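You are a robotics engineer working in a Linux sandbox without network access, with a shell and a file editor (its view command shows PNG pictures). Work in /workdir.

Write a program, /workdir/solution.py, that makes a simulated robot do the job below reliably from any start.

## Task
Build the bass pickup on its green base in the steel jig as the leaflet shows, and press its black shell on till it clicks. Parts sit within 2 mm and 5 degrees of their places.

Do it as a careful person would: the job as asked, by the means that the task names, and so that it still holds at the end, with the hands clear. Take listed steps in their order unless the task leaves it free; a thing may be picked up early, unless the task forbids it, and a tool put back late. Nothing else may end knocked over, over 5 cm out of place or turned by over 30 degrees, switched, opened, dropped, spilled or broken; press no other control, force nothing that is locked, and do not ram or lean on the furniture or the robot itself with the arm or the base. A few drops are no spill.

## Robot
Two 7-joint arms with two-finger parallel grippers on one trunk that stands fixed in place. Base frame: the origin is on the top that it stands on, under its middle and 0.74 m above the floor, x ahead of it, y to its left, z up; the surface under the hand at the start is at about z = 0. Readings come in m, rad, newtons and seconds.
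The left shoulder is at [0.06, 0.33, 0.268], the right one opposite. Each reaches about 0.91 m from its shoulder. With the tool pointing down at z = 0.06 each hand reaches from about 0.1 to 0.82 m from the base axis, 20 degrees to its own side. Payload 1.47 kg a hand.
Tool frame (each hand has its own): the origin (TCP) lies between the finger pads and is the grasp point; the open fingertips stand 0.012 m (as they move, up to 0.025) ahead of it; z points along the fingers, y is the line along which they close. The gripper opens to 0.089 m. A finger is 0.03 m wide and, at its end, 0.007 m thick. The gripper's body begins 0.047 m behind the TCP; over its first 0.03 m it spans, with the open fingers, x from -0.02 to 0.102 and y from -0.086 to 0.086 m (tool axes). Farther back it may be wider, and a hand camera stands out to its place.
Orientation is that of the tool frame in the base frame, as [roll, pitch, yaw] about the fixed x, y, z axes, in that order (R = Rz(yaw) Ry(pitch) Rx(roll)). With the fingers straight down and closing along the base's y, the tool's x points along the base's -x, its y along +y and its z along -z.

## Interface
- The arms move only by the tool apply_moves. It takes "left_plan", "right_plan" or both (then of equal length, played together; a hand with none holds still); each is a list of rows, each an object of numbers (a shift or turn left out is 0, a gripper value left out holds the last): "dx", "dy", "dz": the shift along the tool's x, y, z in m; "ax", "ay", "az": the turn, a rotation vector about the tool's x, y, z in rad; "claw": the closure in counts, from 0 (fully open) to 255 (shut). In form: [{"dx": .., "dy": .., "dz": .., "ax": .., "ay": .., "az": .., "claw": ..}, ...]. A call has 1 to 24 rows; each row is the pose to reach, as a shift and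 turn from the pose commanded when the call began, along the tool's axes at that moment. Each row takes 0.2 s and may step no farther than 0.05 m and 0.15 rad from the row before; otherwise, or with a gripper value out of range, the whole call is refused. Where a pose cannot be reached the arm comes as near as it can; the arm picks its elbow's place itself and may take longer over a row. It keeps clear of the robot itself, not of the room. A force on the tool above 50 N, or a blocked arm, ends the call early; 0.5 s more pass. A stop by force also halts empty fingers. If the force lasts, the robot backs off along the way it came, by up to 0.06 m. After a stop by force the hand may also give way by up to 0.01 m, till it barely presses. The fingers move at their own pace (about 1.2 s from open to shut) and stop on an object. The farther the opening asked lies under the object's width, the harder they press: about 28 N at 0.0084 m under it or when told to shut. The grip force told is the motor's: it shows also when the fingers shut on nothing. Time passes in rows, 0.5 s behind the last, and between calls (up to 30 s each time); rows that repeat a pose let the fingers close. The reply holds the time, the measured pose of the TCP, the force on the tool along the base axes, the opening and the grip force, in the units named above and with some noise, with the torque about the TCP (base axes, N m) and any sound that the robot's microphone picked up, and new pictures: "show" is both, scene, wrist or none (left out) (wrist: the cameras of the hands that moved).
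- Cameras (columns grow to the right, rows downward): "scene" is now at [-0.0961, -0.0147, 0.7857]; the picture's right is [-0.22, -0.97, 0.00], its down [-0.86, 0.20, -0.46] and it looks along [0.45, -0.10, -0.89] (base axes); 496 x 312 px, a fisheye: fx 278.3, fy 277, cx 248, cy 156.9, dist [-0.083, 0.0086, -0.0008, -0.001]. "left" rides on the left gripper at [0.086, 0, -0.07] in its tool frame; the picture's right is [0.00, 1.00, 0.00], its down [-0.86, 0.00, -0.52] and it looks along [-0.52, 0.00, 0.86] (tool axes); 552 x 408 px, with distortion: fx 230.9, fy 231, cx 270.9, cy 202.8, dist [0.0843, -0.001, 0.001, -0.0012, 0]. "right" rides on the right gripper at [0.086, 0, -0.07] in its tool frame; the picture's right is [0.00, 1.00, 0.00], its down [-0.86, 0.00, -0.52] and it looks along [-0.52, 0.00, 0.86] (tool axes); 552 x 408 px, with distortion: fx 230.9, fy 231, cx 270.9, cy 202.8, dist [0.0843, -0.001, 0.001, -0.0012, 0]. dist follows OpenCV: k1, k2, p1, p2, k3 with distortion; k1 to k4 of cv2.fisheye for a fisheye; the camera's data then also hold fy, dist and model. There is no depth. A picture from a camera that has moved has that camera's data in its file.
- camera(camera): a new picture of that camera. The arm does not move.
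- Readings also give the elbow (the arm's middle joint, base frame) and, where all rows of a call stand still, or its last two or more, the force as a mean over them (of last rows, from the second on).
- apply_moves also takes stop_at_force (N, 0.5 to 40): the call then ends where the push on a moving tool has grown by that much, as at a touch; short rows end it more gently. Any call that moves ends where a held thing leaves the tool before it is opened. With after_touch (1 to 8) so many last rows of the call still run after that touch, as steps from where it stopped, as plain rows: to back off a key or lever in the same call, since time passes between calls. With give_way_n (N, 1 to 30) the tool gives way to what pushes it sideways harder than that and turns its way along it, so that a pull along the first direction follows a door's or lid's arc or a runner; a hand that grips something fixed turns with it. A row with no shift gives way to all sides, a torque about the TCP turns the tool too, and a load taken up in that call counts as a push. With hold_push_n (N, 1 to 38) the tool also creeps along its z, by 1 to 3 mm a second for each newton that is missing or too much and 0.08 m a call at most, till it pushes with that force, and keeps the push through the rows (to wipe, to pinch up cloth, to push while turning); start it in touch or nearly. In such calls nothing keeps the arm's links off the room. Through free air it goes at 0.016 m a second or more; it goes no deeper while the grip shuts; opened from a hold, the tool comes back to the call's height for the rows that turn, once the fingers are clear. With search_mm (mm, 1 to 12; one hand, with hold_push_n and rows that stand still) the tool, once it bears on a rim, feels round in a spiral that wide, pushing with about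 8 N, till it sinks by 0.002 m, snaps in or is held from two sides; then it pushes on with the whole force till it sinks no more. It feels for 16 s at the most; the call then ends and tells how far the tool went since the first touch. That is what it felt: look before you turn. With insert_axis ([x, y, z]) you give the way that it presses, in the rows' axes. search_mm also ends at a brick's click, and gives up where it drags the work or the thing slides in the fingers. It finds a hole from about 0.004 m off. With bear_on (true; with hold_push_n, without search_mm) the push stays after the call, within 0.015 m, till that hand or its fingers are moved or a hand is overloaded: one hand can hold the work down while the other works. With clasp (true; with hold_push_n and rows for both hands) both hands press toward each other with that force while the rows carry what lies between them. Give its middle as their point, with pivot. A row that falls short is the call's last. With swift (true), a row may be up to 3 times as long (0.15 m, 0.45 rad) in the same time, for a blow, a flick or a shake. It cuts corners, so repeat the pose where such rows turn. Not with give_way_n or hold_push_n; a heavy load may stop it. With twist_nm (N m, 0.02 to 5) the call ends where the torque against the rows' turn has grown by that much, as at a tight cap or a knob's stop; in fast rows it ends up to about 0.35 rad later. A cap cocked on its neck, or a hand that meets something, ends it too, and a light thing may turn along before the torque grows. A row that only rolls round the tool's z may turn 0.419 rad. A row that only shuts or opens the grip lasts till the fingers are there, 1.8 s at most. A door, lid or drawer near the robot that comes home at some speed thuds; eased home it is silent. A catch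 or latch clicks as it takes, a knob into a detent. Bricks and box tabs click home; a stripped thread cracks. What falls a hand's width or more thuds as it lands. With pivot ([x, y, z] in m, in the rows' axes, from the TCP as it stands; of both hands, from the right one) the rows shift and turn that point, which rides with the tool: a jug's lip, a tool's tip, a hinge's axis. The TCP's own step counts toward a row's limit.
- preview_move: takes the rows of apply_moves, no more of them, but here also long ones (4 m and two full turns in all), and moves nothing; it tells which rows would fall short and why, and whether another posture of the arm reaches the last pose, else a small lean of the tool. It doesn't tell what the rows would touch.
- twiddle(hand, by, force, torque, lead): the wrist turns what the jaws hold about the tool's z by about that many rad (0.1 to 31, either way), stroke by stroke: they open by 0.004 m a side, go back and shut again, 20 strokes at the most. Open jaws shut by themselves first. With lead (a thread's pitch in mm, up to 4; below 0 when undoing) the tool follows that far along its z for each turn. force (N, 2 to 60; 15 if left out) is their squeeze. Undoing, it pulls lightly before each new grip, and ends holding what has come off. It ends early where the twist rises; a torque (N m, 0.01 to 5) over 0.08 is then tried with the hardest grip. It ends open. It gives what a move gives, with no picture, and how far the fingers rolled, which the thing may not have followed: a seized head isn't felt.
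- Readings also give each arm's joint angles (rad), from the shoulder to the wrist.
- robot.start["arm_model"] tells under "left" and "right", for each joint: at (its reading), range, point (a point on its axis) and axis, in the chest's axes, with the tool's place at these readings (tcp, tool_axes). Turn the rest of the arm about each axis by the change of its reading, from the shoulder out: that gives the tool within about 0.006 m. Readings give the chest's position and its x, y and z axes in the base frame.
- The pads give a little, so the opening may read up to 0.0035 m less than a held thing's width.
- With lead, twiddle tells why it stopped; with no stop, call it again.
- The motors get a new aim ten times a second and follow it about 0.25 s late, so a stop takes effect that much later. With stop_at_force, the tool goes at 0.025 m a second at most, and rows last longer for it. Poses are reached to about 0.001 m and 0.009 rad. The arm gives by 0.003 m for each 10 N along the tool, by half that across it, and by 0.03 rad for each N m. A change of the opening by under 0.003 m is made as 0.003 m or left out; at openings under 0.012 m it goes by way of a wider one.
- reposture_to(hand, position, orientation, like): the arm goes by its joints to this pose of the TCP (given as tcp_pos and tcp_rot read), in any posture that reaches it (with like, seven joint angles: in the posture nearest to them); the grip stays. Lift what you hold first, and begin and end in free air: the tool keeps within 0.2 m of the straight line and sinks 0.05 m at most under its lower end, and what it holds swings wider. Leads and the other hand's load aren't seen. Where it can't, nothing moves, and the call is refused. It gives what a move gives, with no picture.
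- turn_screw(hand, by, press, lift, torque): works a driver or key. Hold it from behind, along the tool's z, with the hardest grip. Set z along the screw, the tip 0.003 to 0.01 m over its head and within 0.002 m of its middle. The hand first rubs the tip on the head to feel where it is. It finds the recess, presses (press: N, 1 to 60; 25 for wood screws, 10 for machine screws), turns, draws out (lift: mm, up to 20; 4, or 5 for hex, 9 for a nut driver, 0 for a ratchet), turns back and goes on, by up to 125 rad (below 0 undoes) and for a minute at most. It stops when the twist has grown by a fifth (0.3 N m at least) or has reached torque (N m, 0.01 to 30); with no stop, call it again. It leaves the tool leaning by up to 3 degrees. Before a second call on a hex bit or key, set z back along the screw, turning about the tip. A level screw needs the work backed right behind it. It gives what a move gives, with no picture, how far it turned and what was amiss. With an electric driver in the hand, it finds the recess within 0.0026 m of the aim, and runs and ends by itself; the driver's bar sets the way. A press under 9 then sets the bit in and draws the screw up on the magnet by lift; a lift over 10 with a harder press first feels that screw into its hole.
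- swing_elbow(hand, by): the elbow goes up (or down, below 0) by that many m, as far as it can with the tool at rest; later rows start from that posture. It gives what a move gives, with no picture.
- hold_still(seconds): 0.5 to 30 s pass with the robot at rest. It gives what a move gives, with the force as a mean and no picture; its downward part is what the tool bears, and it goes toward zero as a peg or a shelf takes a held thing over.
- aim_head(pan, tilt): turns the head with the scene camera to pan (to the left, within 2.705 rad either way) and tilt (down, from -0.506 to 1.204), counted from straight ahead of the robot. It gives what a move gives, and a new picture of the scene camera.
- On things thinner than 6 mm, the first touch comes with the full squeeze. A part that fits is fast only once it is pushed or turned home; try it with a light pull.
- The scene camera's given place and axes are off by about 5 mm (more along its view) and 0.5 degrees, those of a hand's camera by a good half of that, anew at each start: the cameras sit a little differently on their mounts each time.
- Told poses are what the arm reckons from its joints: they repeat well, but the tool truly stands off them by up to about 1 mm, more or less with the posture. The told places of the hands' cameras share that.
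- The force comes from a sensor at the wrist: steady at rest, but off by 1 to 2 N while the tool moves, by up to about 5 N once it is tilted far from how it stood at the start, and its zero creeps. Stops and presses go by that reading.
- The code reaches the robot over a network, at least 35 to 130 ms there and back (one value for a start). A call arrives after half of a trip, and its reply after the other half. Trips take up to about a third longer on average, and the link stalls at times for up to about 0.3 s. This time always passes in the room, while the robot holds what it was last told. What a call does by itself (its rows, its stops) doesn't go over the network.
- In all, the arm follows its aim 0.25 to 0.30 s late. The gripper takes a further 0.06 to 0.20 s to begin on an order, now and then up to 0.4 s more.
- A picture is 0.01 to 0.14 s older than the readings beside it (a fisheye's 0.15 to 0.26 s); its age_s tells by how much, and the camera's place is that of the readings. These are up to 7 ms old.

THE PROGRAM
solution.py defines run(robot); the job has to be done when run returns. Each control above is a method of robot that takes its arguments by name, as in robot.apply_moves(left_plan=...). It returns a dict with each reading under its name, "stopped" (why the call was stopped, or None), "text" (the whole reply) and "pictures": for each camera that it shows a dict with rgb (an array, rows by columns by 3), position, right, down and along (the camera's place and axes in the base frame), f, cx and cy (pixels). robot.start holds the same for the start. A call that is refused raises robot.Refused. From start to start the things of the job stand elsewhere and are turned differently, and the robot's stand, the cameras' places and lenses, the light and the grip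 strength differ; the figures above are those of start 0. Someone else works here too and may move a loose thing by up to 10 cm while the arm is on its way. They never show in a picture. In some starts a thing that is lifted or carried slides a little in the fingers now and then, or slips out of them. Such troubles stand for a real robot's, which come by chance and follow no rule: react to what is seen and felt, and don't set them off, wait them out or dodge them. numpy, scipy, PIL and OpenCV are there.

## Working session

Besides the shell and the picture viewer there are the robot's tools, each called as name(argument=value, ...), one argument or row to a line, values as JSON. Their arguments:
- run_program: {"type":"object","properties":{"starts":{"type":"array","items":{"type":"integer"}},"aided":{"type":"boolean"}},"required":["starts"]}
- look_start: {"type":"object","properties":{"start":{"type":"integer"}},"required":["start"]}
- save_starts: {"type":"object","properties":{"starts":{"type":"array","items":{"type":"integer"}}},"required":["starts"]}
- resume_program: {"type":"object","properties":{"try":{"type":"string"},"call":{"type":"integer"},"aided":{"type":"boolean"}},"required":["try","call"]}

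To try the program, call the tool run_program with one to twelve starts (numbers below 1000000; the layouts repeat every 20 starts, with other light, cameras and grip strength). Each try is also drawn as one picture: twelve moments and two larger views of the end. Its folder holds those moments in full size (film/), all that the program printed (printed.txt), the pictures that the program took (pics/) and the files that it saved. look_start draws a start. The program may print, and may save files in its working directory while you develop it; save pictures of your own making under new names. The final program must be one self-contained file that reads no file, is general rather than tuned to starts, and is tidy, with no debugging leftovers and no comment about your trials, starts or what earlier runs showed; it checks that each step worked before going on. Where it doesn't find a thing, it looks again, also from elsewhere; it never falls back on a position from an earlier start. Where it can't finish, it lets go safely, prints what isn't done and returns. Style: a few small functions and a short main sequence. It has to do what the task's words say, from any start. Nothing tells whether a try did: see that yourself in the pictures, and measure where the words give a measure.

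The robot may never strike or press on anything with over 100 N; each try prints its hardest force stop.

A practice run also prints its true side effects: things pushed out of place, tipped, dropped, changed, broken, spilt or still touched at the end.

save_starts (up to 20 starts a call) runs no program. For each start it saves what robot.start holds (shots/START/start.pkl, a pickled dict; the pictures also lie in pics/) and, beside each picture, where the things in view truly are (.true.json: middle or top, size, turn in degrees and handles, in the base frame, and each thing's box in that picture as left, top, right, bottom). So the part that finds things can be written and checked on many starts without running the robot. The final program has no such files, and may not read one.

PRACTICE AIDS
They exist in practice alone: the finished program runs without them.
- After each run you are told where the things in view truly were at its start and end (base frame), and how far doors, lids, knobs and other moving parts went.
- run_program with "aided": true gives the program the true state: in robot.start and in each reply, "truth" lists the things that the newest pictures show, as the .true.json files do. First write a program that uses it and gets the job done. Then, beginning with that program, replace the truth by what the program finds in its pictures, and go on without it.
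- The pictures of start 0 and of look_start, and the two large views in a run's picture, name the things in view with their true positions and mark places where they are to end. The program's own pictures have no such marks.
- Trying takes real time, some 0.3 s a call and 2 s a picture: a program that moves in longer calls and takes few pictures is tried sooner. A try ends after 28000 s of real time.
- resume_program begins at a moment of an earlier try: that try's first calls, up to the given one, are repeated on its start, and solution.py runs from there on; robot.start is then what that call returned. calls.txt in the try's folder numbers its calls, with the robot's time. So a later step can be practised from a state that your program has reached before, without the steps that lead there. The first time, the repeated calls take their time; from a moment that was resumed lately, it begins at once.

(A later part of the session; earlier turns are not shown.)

```bash
cd /workdir && sed -n 420,900p solution.py
```

```text
        self.move(self.aim, opening=opening, rest=1 + int(abs(opening - self.opening) / 0.015))
        self.move(shifted(pose, -(3 + 0.35 * force) * MM * UP), pace=2 * MM, stop_at_force=force)
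        return (self.pose - pose)[2, 3]

    def wiggle(self, size):
        """Rub to and fro under a light push, so that a part under the fingertips finds its seat."""
        path = [(0, 0), (1, 0), (0, 0), (-1, 0), (0, 0), (0, 0.6), (0, 0), (0, -0.6), (0, 0)]
        rows = [dict(dx=size * x, dy=size * y) for x, y in path for _ in range(2)]
        self.read(self.robot.apply_moves(**{self.side + "_plan": rows}, hold_push_n=5))
        self.aim = self.pose


# ---------------------------------------------------------------- pictures

LIGHT, GREEN, WARM, GLOW = range(4)
FAINT = np.array([0.06, 0.025, 0.025, 0.035], np.float32)  # changes of these tones that barely make an edge
PLAIN = np.array([0.08, 0.08, 0.045, 0.06])  # and those that make a plain one
CAMERA = frame([0.086, 0, -0.07], axes=turn([0, -0.5435, 0]) @ turn(np.pi / 2 * UP))


class View:
    """A picture and its camera; mount is the correction to the camera's told pose."""

    def __init__(self, picture, mount=np.zeros(6), opening=None):
        self.rgb, self.lens = picture["rgb"], picture
        self.told = frame(picture["position"], axes=np.transpose([picture[k] for k in ("right", "down", "along")]))
        self.camera = stepped(self.told, mount)
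        red, green, blue = np.moveaxis(cv2.GaussianBlur(self.rgb.astype(np.float32), (0, 0), 0.7), -1, 0)
        total = red + green + blue + 30
        light, warm = np.log(total), 3 * (red - blue) / total
        self.tones = np.dstack([light, 3 * (2 * green - red - blue) / total, warm, warm + 0.2 * light])
        for side in () if opening is None else (-1, 1):
            corners = [[x, side * (opening / 2 + y), tip_reach(opening) - z] for y, z in FINGER for x in (-.015, .015)]
            self.hide(carry(self.told @ np.linalg.inv(CAMERA), corners))

    def hide(self, corners):
        """Leave out the part of the picture that a body with these corners covers."""
        mask = np.zeros(self.rgb.shape[:2], np.uint8)
        cv2.fillConvexPoly(mask, cv2.convexHull(self.project(corners).round().astype(np.int32)), 1)
        self.tones[mask > 0] = np.nan

    def pixels(self, points):
        """Where points, given in the camera's axes, fall in the picture; far outside if unseen."""
        x, y, z = np.moveaxis(points, -1, 0)
        k = self.lens["dist"]
        if self.lens["model"] == "fisheye":
            radius = np.hypot(x, y) + 1e-9
            angle = np.arctan2(radius, z)
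            scale = angle * np.polyval([*k[3::-1], 1], angle ** 2) / radius
            u, v = x * scale, y * scale
        else:
            x, y = x / np.maximum(z, 1e-3), y / np.maximum(z, 1e-3)
            r2 = np.minimum(x * x + y * y, 4)
            scale = np.polyval([k[4], k[1], k[0], 1], r2)
            u = x * scale + 2 * k[2] * x * y + k[3] * (r2 + 2 * x * x)
            v = y * scale + 2 * k[3] * x * y + k[2] * (r2 + 2 * y * y)
        return np.stack([self.lens["f"] * u + self.lens["cx"], self.lens["fy"] * v + self.lens["cy"]], -1)

    def project(self, points):
        return self.pixels(carry(np.linalg.inv(self.camera), points))

    def sample(self, pixels):
        """The tones at these pixels; not a number where the picture doesn't tell."""
        pixels = np.clip(np.nan_to_num(pixels, nan=-9), -9, 9999).astype(np.float32)
        return cv2.remap(self.tones, pixels[..., 0], pixels[..., 1], cv2.INTER_CUBIC, borderValue=[np.nan] * 4)

    def shows_steel(self, point):
        """Whether the picture is neither dark nor strongly coloured at this point."""
        light, green, warm, _ = self.sample(self.project([[point]]))[0, 0] - np.nanmedian(self.tones[::8, ::8], (0, 1))
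        return light > -0.85 and abs(green) < 0.25 and warm < 0.1


class Outline:
    """Points on a thing's edges, given in mm. Across each edge, outward, a tone rises (sign 1) or
    falls (-1). An edge lies at one height where it is turned from the eye, at another where it faces it."""

    def __init__(self):
        self.rows = np.zeros((0, 13))

    def add(self, points, along, across, heights, tone, sign, radius=0):
        columns = [(points, 2), (heights, 2), (radius, 1), (along, 3), (across, 3), (tone, 1), (sign, 1)]
        rows = np.hstack([np.broadcast_to(value, (len(points), width)) for value, width in columns])
        self.rows = np.r_[self.rows, rows * ([MM] * 5 + [1] * 8)]
        return self

    def box(self, centre, half, *looks, sides=range(4), pitch=3):
        for side in sides:
            across, along = turn(side * np.pi / 2 * UP).T[:2]
            length = half[1 - side % 2] - 1.5
            spots = np.linspace(-length, length, int(2 * length / pitch) + 2)
            self.add(centre + across[:2] * half + np.outer(spots, along[:2]), along, across, *looks)
        return self

    def ring(self, centre, radius, *looks, count=24, arc=(0, 2 * np.pi)):
        angles = np.interp(np.arange(count) + 0.5, [0, count], arc)
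        outward = np.c_[np.cos(angles), np.sin(angles), 0 * angles]
        return self.add(centre + radius * outward[:, :2], np.cross(UP, outward), outward, *looks)

    def rod(self, a, b, radius, tone, sign, count=8):
        spots = np.linspace(a, b, count)
        for side in (radius, -radius):
            self.add(spots[:, :2], unit(spots[1] - spots[0]), 0, spots[:, 2:], tone, sign, side)
        return self

    def join(self, other, place=(0, 0, 0)):
        self.rows = np.r_[self.rows, other.rows + np.r_[place, place[2], np.zeros(9)]]
        return self

    def seen_from(self, eye):
        """The edges' points, and the ways along and across them."""
        radius, along, across = self.rows[:, 4:5], self.rows[:, 5:8], self.rows[:, 8:11]
        toward = eye - np.nan_to_num(self.rows[:, :3])
        facing = np.sum(toward * across, 1) > 0
        points = np.c_[self.rows[:, :2], np.where(facing, self.rows[:, 3], self.rows[:, 2])]
        side = unit(np.cross(along, toward))
        return points + radius * side, along, across + np.sign(radius) * side


def find_edges(view, outline, pose, reach):
    """For an outline at a pose in the camera's axes: its points, where their edges are seen within
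    reach pixels, the picture's direction across each, and how far each can be trusted."""
    points, along, across = outline.seen_from(np.linalg.inv(pose)[:3, 3])
    at, ahead, beside = (view.pixels(carry(pose, points + 0.2 * MM * way)) for way in (0, along, across))
    normal = (ahead - at) @ [[0, 1], [-1, 0]]
    normal = unit(normal) * np.sign(np.sum(normal * (beside - at), 1, keepdims=True))
    offsets = np.arange(-reach - 1, reach + 1.01, 0.25)
    index, tone, sign = np.arange(len(at)), outline.rows[:, 11].astype(int), outline.rows[:, 12:]
    profile = view.sample(at[:, None] + offsets[:, None] * normal[:, None])[index, :, tone]
    seen = ~np.isnan(profile).any(1)
    slope = (sign * (profile[:, 6:] - profile[:, :-6]))[seen]
    peak = 1 + np.argmax(slope[:, 1:-1] * np.exp(-0.5 * (offsets[4:-4] / reach) ** 2), 1)
    near = np.take_along_axis(slope, np.clip(peak[:, None] + np.arange(-3, 4), 0, slope.shape[1] - 1), 1)
    curve, tilt, strength = np.linalg.pinv(np.vander(np.arange(-3, 4) * 0.25, 3)) @ near.T
    nudge = -tilt / (2 * np.minimum(curve, -1e-9))
    edges = at[seen] + (offsets[peak + 3] + np.clip(nudge, -1, 1))[:, None] * normal[seen]
    return points[seen], edges, normal[seen], np.clip(strength / PLAIN[tone[seen]] - 0.3, 0, 1) * (np.abs(nudge) < 0.8)


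def fit(outline, views, pose, spread, mount_spread=np.zeros(6), reaches=(5, 3, 2, 1.5)):
    """Move an outline from a pose, by about spread, till it lies on its edges in all views.
    Gives the new pose, the share of its edges met there, and the shift of the camera that helps."""
    spread, numbers = np.r_[spread, mount_spread], np.zeros(12)

    def poses(trial):
        step = trial * spread
        return [np.linalg.inv(stepped(view.camera, step[6:])) @ stepped(pose, step[:6]) for view in views]

    def misses(trial):
        return np.concatenate([np.sum((view.pixels(carry(at, points)) - edges) * normal, 1)
                               for view, at, (points, edges, normal, _) in zip(views, poses(trial), found)])

    for reach in reaches:
        found = [find_edges(view, outline, at, reach) for view, at in zip(views, poses(numbers))]
        trust = np.concatenate([edges[3] for edges in found])
        miss, change = misses(numbers), np.zeros(12)
        rates = np.transpose([misses(numbers + 0.01 * way) - miss for way in np.eye(12)]) / 0.01
        for scale in reach * np.array([1, 0.6, 0.4, 0.3, 0.25]):
            weight = trust / (1 + ((miss + rates @ change) / scale) ** 2) ** 2
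            change = -np.linalg.solve(rates.T * weight @ rates + np.eye(12), rates.T @ (weight * miss) + numbers)
        numbers = numbers + change
    met = trust @ (np.abs(miss + rates @ change) < 0.8) / max(len(trust), len(outline.rows) / 4)
    return stepped(pose, numbers[:6] * spread[:6]), met, numbers[6:] * spread[6:]


class Chart:
    """Several views laid over one grid on the table, to search it for outlines."""

    WAYS = 16

    def __init__(self, views, low, high, cell=1.5 * MM):
        self.views, self.low, self.cell = views, np.array(low), cell
        self.grid = np.stack(np.meshgrid(*(np.arange(a, b, cell) for a, b in zip(low, high)), indexing="ij"), -1)

    def slopes(self, view, z, tone):
        """How a tone changes from cell to cell at height z, and how well the view shows each cell."""
        pixels = view.project(np.dstack([self.grid, np.full(self.grid.shape[:2], z)])).astype(np.float32)
        (ux, vx), (uy, vy) = (np.moveaxis(change, -1, 0) for change in np.gradient(pixels, axis=(0, 1)))
        slopes = np.array(np.gradient(cv2.GaussianBlur(view.sample(pixels)[..., tone], (3, 3), 0.6))) / FAINT[tone]
        strength = np.hypot(*slopes)
        weight = np.where(np.isnan(strength), 0, np.minimum(np.abs(ux * vy - uy * vx), 3) ** 2)
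        return np.nan_to_num(slopes / np.sqrt(strength ** 2 + 1)), weight

    def edges(self, tone, far, near):
        """For each of the ways across the table: how clearly the views show the tone rising along it."""
        total, weights = np.zeros((2, self.WAYS, *self.grid.shape[:2]), np.float32)
        ways = turn(np.outer(np.arange(self.WAYS), 2 * np.pi / self.WAYS * UP))[:, :2, 0].astype(np.float32)
        for view, z in itertools.product(self.views, {far, near} - {None}):
            slopes, weight = self.slopes(view, z, tone)
            toward = (view.camera[:2, 3] - self.grid).astype(np.float32)
            for way, across in enumerate(ways):
                share = weight if far == near else weight * ((toward @ across > 0) == (z == near))
                rise = across[0] * slopes[0] + across[1] * slopes[1]
                total[way] += rise * np.abs(rise) * share
                weights[way] += share
        return total / (weights + 0.1)

    def scores(self, outline, z, yaw, edges):
        """For each cell: how well the outline fits with its origin there."""
        rows, axes = outline.rows[outline.rows[:, 4] == 0], turn(yaw * UP)[:2, :2]
        shifts = np.round(rows[:, :2] @ axes.T / self.cell).astype(int)
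        ways = np.round((np.arctan2(rows[:, 9], rows[:, 8]) + yaw) / (2 * np.pi) * self.WAYS).astype(int) % self.WAYS
        total = np.zeros(self.grid.shape[:2], np.float32)
        for row, shift, way in zip(rows, shifts, ways):
            far, near = (None if np.isnan(height) else round(z + height, 4) for height in row[2:4])
            to, of = (tuple(slice(max(0, s), max(0, n + min(0, s))) for s, n in zip(step, total.shape)) for step in (-shift, shift))
            (np.add if row[12] > 0 else np.subtract)(total[to], edges(int(row[11]), far, near)[way][of], out=total[to])
        return total / len(rows)

    def search(self, outline, z, yaws):
        """The places where the outline fits better than nearby, the best first: score and pose."""
        best, turned = np.zeros((2, *self.grid.shape[:2]), np.float32)
        edges = functools.cache(self.edges)
        for yaw in yaws:
            scores = self.scores(outline, z, yaw, edges)
            turned[scores > best] = yaw
            best = np.maximum(best, scores)
        peaks = (best == cv2.dilate(best, np.ones((7, 7)))) & (best > 0.1)
        order = np.argsort(-best[peaks])[:40]
        return [(score, frame([*place, z], yaw)) for score, place, yaw in zip(best[peaks][order], self.grid[peaks][order], turned[peaks][order])]


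# ---------------------------------------------------------------- the parts

NONE = np.nan


def base_outline(bare=True):
    base = Outline().box((0, 0), (46.7, 26.15), 14.1, GREEN, -1, pitch=2.5)
    if bare:
        for y, half in ((-12.05, (34.1, 5.4)), (0, (29.1, 6.3)), (12.05, (34.1, 5.4))):
            base.box((0, y), half, (16.9, NONE), LIGHT, 1, pitch=6)
    return base


def pins_outline(*sides):
    pins = Outline()
    for x, y in itertools.product((-38.5, 38.5), sides):
        pins.rod((x, y, 21), (x, y, 29), 1.36, WARM, -1)
    return pins


def jig_outline(fine=True):
    jig = Outline().box((0, 0), (74.4, 44.3), (11.8, NONE), WARM, 1, pitch=5).join(base_outline(bare=fine))
    return jig.join(pins_outline(-12, 12)) if fine else jig


def leaflet_outline():
    """The leaning card's lower edge and the black drawings of its lower row, by side and height."""
    leaflet = Outline().box((1, 0), (1, 210), 2, WARM, 1, sides=[2], pitch=16)
    shell = np.array([(40, 62), (33, 83), (13, 92), (-48, 70), (-46, 57), (-24, 38)])
    for corners in (shell + (52, 2), shell - (50, 0), np.array([(-110, 37), (-110, 83), (-202, 83), (-202, 37)])):
        for a, b in zip(corners, np.roll(corners, -1, 0)):
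            side, height = np.linspace(a, b, 3 + int(np.hypot(*(b - a)) / 8))[1:-1].T
            along = unit(np.array([1.4 * (b - a)[1], (b - a)[0], 0]))
            leaflet.add(np.c_[0.51 * height, side], along, np.cross(UP, along), height[:, None].round(-1), LIGHT, 1)
    return leaflet


def bar_outline(length, width, heights, tone):
    bar = Outline().box((0, 0), (length / 2, width / 2), heights, tone, 1, sides=[1, 3], pitch=2.5)
    return bar.box((0, 0), (length / 2, width / 2), heights, tone, 1, sides=[0, 2], pitch=0.6)


def coil_outline():
    coil = Outline()
    for x in (-28.5, -9.5, 9.5, 28.5):
        coil.ring((x, 0), 4.86, 12, LIGHT, 1)
    for x in (-38.5, 38.5):
        coil.ring((x, 0), 1.67, 12, LIGHT, 1, count=10)
    return coil


def winding_outline():
    """The copper between the flanges of a coil that stands on its edge."""
    winding = Outline().box((0, 0), (32, 4.55), 22.4, WARM, -1, sides=[1, 3])
    return winding.box((0, 0), (43, 4.55), 13, WARM, -1, sides=[0, 2], pitch=0.6)


def pole_outline():
    return Outline().ring((0, 0), 4.6, 16.5, WARM, 1)


def lying_pole_outline():
    """Only the strip along its top stands out, as its sides mirror the table."""
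    pole = Outline().box((0, 0), (8.25, 3), 6.4, WARM, 1, sides=[1, 3], pitch=1.5)
    return pole.box((0, 0), (8.25, 3), 8.8, WARM, 1, sides=[0, 2], pitch=0.7)


def shell_outline():
    return Outline().box((0, 0), (45.5, 26), (22, 0), LIGHT, 1)


class Kind:
    """A sort of thing: its size and corner radius in mm, how it looks where it lies and how well that must fit,
    how deep the fingers take it, how it looks over the base, and what stands on it (middle and size of each box)."""

    def __init__(self, name, size, corner, outline=None, least=1, depth=0, over_base=None, raised=()):
        self.name, self.outline, self.least, self.over_base = name, outline, least, over_base or outline
        self.size, self.corner, self.depth = np.array(size) * MM, corner * MM, depth * MM
        self.boxes = np.array([(0, 0, *size), *raised]) * MM
        self.small = max(size) < 20
        along = np.linspace(-.46, .46, 4 if self.small else 12)
        self.inside = np.array(list(itertools.product(along, (-.36, 0, .36), (-.36, .36)))) * self.size


JIG = Kind("jig", (149, 89, 12), 0, jig_outline(), 0.3,
           raised=[(0, 0, 101, 61, 14.5), (0, 0, 88, 44, 16.5), *((x, y, 6, 6, 34) for x in (-38.5, 38.5) for y in (-12, 12))])
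BOARD = Kind("board", (90, 170, 6.5), 0, Outline().box((0, 0), (45, 85), (7, 0), WARM, -1, pitch=6), 0.6,
             raised=[(-18, 0, 10, 162, 14), (18, 0, 10, 162, 14)])
STAND = Kind("stand", (140, 72, 11), 0, Outline().box((0, 0), (70, 36), (11, 0), GREEN, 1, pitch=6), 0.6)
TRAY = Kind("tray", (220, 95, 28), 0, Outline().box((0, 0), (105, 42.5), (28, 0), GREEN, 1, pitch=6), 0.4)
OBSTACLE = Kind("obstacle", (30, 30, 15), 0)
KEEPER = Kind("keeper bar", (66, 9, 7), 0, bar_outline(66, 9, 7, WARM), 0.6, 4, bar_outline(66, 9, (7, 0), GREEN))
FERRITE = Kind("ferrite bar", (56, 11, 7), 0, bar_outline(56, 11, (7, 0), GLOW), 0.6, 3.6, bar_outline(56, 11, (7, 0), GREEN))
COIL = Kind("coil", (87, 23, 12), 11.5, coil_outline(), 0.55, 6)
POLE = Kind("pole piece", (9.5, 9.5, 16.5), 4.75, pole_outline(), 0.45, 7)
LYING_POLE = Kind("lying pole piece", (16.5, 9.5, 9.5), 0, lying_pole_outline(), 0.45, 11)
SHELL = Kind("shell", (92, 52, 22), 0, shell_outline(), 0.6, 13)
FALLEN = {POLE: LYING_POLE,
          KEEPER: Kind("keeper bar on its edge", (66, 7, 9), 0, bar_outline(66, 7, 9, WARM), 0.5, 10),
          FERRITE: Kind("ferrite bar on its edge", (56, 7, 11), 0, bar_outline(56, 7, (11, 0), GLOW), 0.5, 12),
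          COIL: Kind("coil on its edge", (87, 12, 23), 0, winding_outline(), 0.8, 7)}
UPRIGHT = {FALLEN[kind]: kind for kind in (POLE, KEEPER, FERRITE)}  # what the hand can turn upright; a coil is too long


class Thing:
    """A thing in the room; its pose is that of the middle of its foot."""

    def __init__(self, kind, pose, score=1.0):
        self.kind, self.pose, self.score = kind, pose, score

    def distance(self, points, level=False):
        """How far points lie outside the thing, or with level, outside its footprint."""
        boxes, corner = self.kind.boxes[:1 if level else None], self.kind.corner
        middles = np.c_[boxes[:, :2], boxes[:, 4] / 2]
        beyond = np.abs(carry(np.linalg.inv(self.pose), points)[..., None, :] - middles) - boxes[:, 2:] / 2
        beside = box_gap(beyond[..., :2] + corner) - corner
        return (beside if level else np.maximum(beside, beyond[..., 2])).min(-1)

    def middle(self):
        return carry(self.pose, UP * self.kind.size[2] / 2)

    def top(self):
        return carry(self.pose, UP * self.kind.size[2])

    def corners(self, margin=0.0):
        signs = np.array(list(itertools.product((-1, 1), repeat=3)))
        return carry(self.pose, signs * (self.kind.size / 2 + margin) + UP * self.kind.size[2] / 2)

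    def balls(self):
        centres = np.array(list(itertools.product(np.linspace(-.4, .4, 5), (-.25, .25), [.5]))) * self.kind.size
        return np.c_[carry(self.pose, centres), np.full(10, np.linalg.norm(self.kind.size * [.1, .25, .5]))]

    def matches(self, other):
        return other.kind is self.kind and np.linalg.norm((other.pose - self.pose)[:2, 3]) < 0.012

    def overlaps(self, other):
        spine = np.outer(np.linspace(-1, 1, 9), [max(self.kind.size[0] - self.kind.size[1], 0) / 2, 0, 0])
        return other.distance(carry(self.pose, spine), level=True).min() < 4 * MM


# ---------------------------------------------------------------- finding things

HALF_TURN = np.arange(60) * np.pi / 60
PLATE_TOP = 11.65 * MM
USUAL_LEVELS = ((SHELL, 0), (COIL, 0), (KEEPER, 14 * MM), (FERRITE, 14 * MM), (POLE, 0), (LYING_POLE, 0))


def fit_jig(views, jig, mount, rough=False):
    """From a guess at the jig's pose and the camera's mount: how well the views can be met, and both as they are then."""
    stages = [(jig_outline(fine=False), (30, 20, 14, 9, 6)), (JIG.outline, (6, 4, 2, 1.5))] if rough else [(JIG.outline, (4, 2, 1.5, 1.5))]
    for outline, reaches in stages:
        corrected = [View(view.lens, mount, FULL_OPENING) for view in views]
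        jig, met, change = fit(outline, corrected, jig, [.005, .005, .0001, .002, .002, .05], [.003] * 3 + [.006] * 3, reaches)
        mount = mount + change
    return met, jig, mount


class Bench:
    """Both hands, and what is known of the things on the table."""

    def __init__(self, robot):
        self.robot = robot
        self.hands = right, left = Hand(robot, "right"), Hand(robot, "left")
        right.other, left.other = left, right
        self.fixed, self.things, self.tries = [], [], []
        self.jig = self.low = self.high = self.last_loss = None
        self.room = right.room = left.room = Room()

    def find_jig_and_leaflet(self):
        """Look with the head's camera; if that fails, move the arms out of its way and look again."""
        for pan, tilt in ((0, 1.1), (0, 1.1), (0.3, 1.0), (-0.3, 1.0), (0, 0.9), (0.6, 1.15), (-0.6, 1.15)):
            view = View(self.robot.aim_head(pan=pan, tilt=tilt)["pictures"]["scene"])
            chart = Chart([view], (0.05, -0.5), (0.75, 0.5), 3 * MM)
            jigs = chart.search(JIG.outline, 0, HALF_TURN - np.pi)
            leaflets = chart.search(leaflet_outline(), 0, np.radians(np.arange(-20, 21)))
            if jigs and leaflets and jigs[0][0] > JIG.least and leaflets[0][0] > 0.42:
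                return jigs[0][1], leaflets[0][1]
            for hand in self.hands:
                with contextlib.suppress(Trouble):
                    hand.rise(0.28)
                    self.park(hand)
        raise DeadEnd("the jig and its leaflet were not found")

    def get_bearings(self):
        jig, leaflet = self.find_jig_and_leaflet()
        self.lay_out(jig, leaflet)
        views = self.calibrate(self.hands[0])
        self.lay_out(self.hands[0].jig, shifted(leaflet, (self.hands[0].jig - jig)[:3, 3] * [1, 1, 0]))
        views += self.sweep(self.hands[0]) + self.calibrate(self.hands[1]) + self.sweep(self.hands[1])
        self.things = self.census(Chart(views, self.low, self.high))

    def lay_out(self, jig, leaflet):
        x, y = jig[:2, 3]
        self.jig, self.last_loss, self.fixed = jig, jig[:3, 3], [Thing(JIG, jig)]
        self.room.corner, self.room.leaflets = (x + 0.42, y - 0.57), [leaflet, frame([x + 0.18, y + 0.58, 0])]
        self.low, self.high = np.array([-0.07, y - 0.52]), np.array([x + 0.4, y + 0.5])

    def park(self, hand):
        spot = downward([0.42, -0.36, 0.36], 1.2) if hand.side == "right" else downward([0.2, 0.6, 0.3], -0.5)
        if np.linalg.norm((hand.pose - spot)[:3, 3]) > 0.01:
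            hand.travel(spot)

    def overlook(self, hand, turned=0.0, back=0.0):
        """A picture of the jig from close above."""
        yaw = heading(self.jig) + (hand.sense + 1) * np.pi / 2 + turned
        hand.travel(downward(carry(frame(self.jig[:3, 3], yaw), [-back, 0, 0.08]), yaw))
        hand.grip(FULL_OPENING)
        return hand.look()

    def circle(self, hand, turned):
        """Pictures of the jig from three sides."""
        views = []
        for quarters, back in ((2, 0.04), (1, 0.01), (0, 0.04), (0, 0)):
            with contextlib.suppress(Trouble):
                views.append(self.overlook(hand, turned - hand.sense * quarters * np.pi / 2, back))
        return views

    def calibrate(self, hand):
        """Learn from all round the jig where it stands for this hand and how the camera sits."""
        self.park(hand.other)
        for turned in (0, 0.3, -0.3):
            views = self.circle(hand, turned)
            chart = Chart(views, self.jig[:2, 3] - 0.12, self.jig[:2, 3] + 0.12)
            guesses = chart.search(JIG.outline, 0, heading(self.jig) + np.radians([-3, 0, 3]))[:4]
            fits = [fit_jig(views, guess, np.zeros(6), rough=True) for _, guess in guesses]
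            met, jig, mount = max(fits, key=lambda result: result[0], default=(0, None, None))
            if met > 0.42:
                height = hand.touch(carry(jig, [-0.061 * hand.sense, 0, PLATE_TOP]), heading(jig) + np.pi / 2)
                hand.rise()
                _, hand.jig, hand.mount = fit_jig(views, shifted(jig, height * (abs(height) < 2 * MM) * UP), mount)
                return [View(view.lens, hand.mount, FULL_OPENING) for view in views]
        raise DeadEnd(f"the {hand.side} hand's camera did not find the jig")

    def sweep(self, hand):
        """Pictures of this hand's side of the table."""
        x, y = self.jig[:2, 3]
        spots = [(0.16, 0.1), (0.18, 0.29), (x + 0.16, 0.29), (x + 0.15, 0.08)]
        return [view for along, out in spots for view in hand.peer((along, y - hand.sense * out), 0.22, lean=0.35)]

    def census(self, chart, levels=()):
        """The loose things on a chart, at their usual levels and at these; a board, stand or tray is kept as fixed."""
        for kind in (BOARD, STAND, TRAY):
            for score, pose in chart.search(kind.outline, 0, HALF_TURN)[:1]:
                if score > kind.least + 0.15 * any(thing.kind is kind for thing in self.fixed):
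                    self.fixed = [thing for thing in self.fixed if thing.kind is not kind] + [Thing(kind, pose, score)]
        hits = [Thing(kind, pose, score) for kind, z in dict.fromkeys([*USUAL_LEVELS, *levels])
                for score, pose in chart.search(kind.outline, z, [0] if kind is POLE else HALF_TURN) if score > kind.least]
        found = []
        for thing in sorted(filter(self.may_lie, hits), key=lambda hit: (hit.kind.small, -self.merit(hit))):
            if not any(map(thing.overlaps, found)):
                if not thing.kind.small or any(view.shows_steel(thing.top()) for view in chart.views):
                    found.append(thing)
        return found

    def merit(self, thing):
        """Of several things seen in one place, the one with the most merit is believed."""
        known = not thing.kind.small and any(map(thing.matches, self.things))
        return thing.score + 0.1 * known - 0.1 * (thing.kind is POLE) - 0.3 * min(self.strain_of(thing), 0.6)

    def may_lie(self, thing):
```

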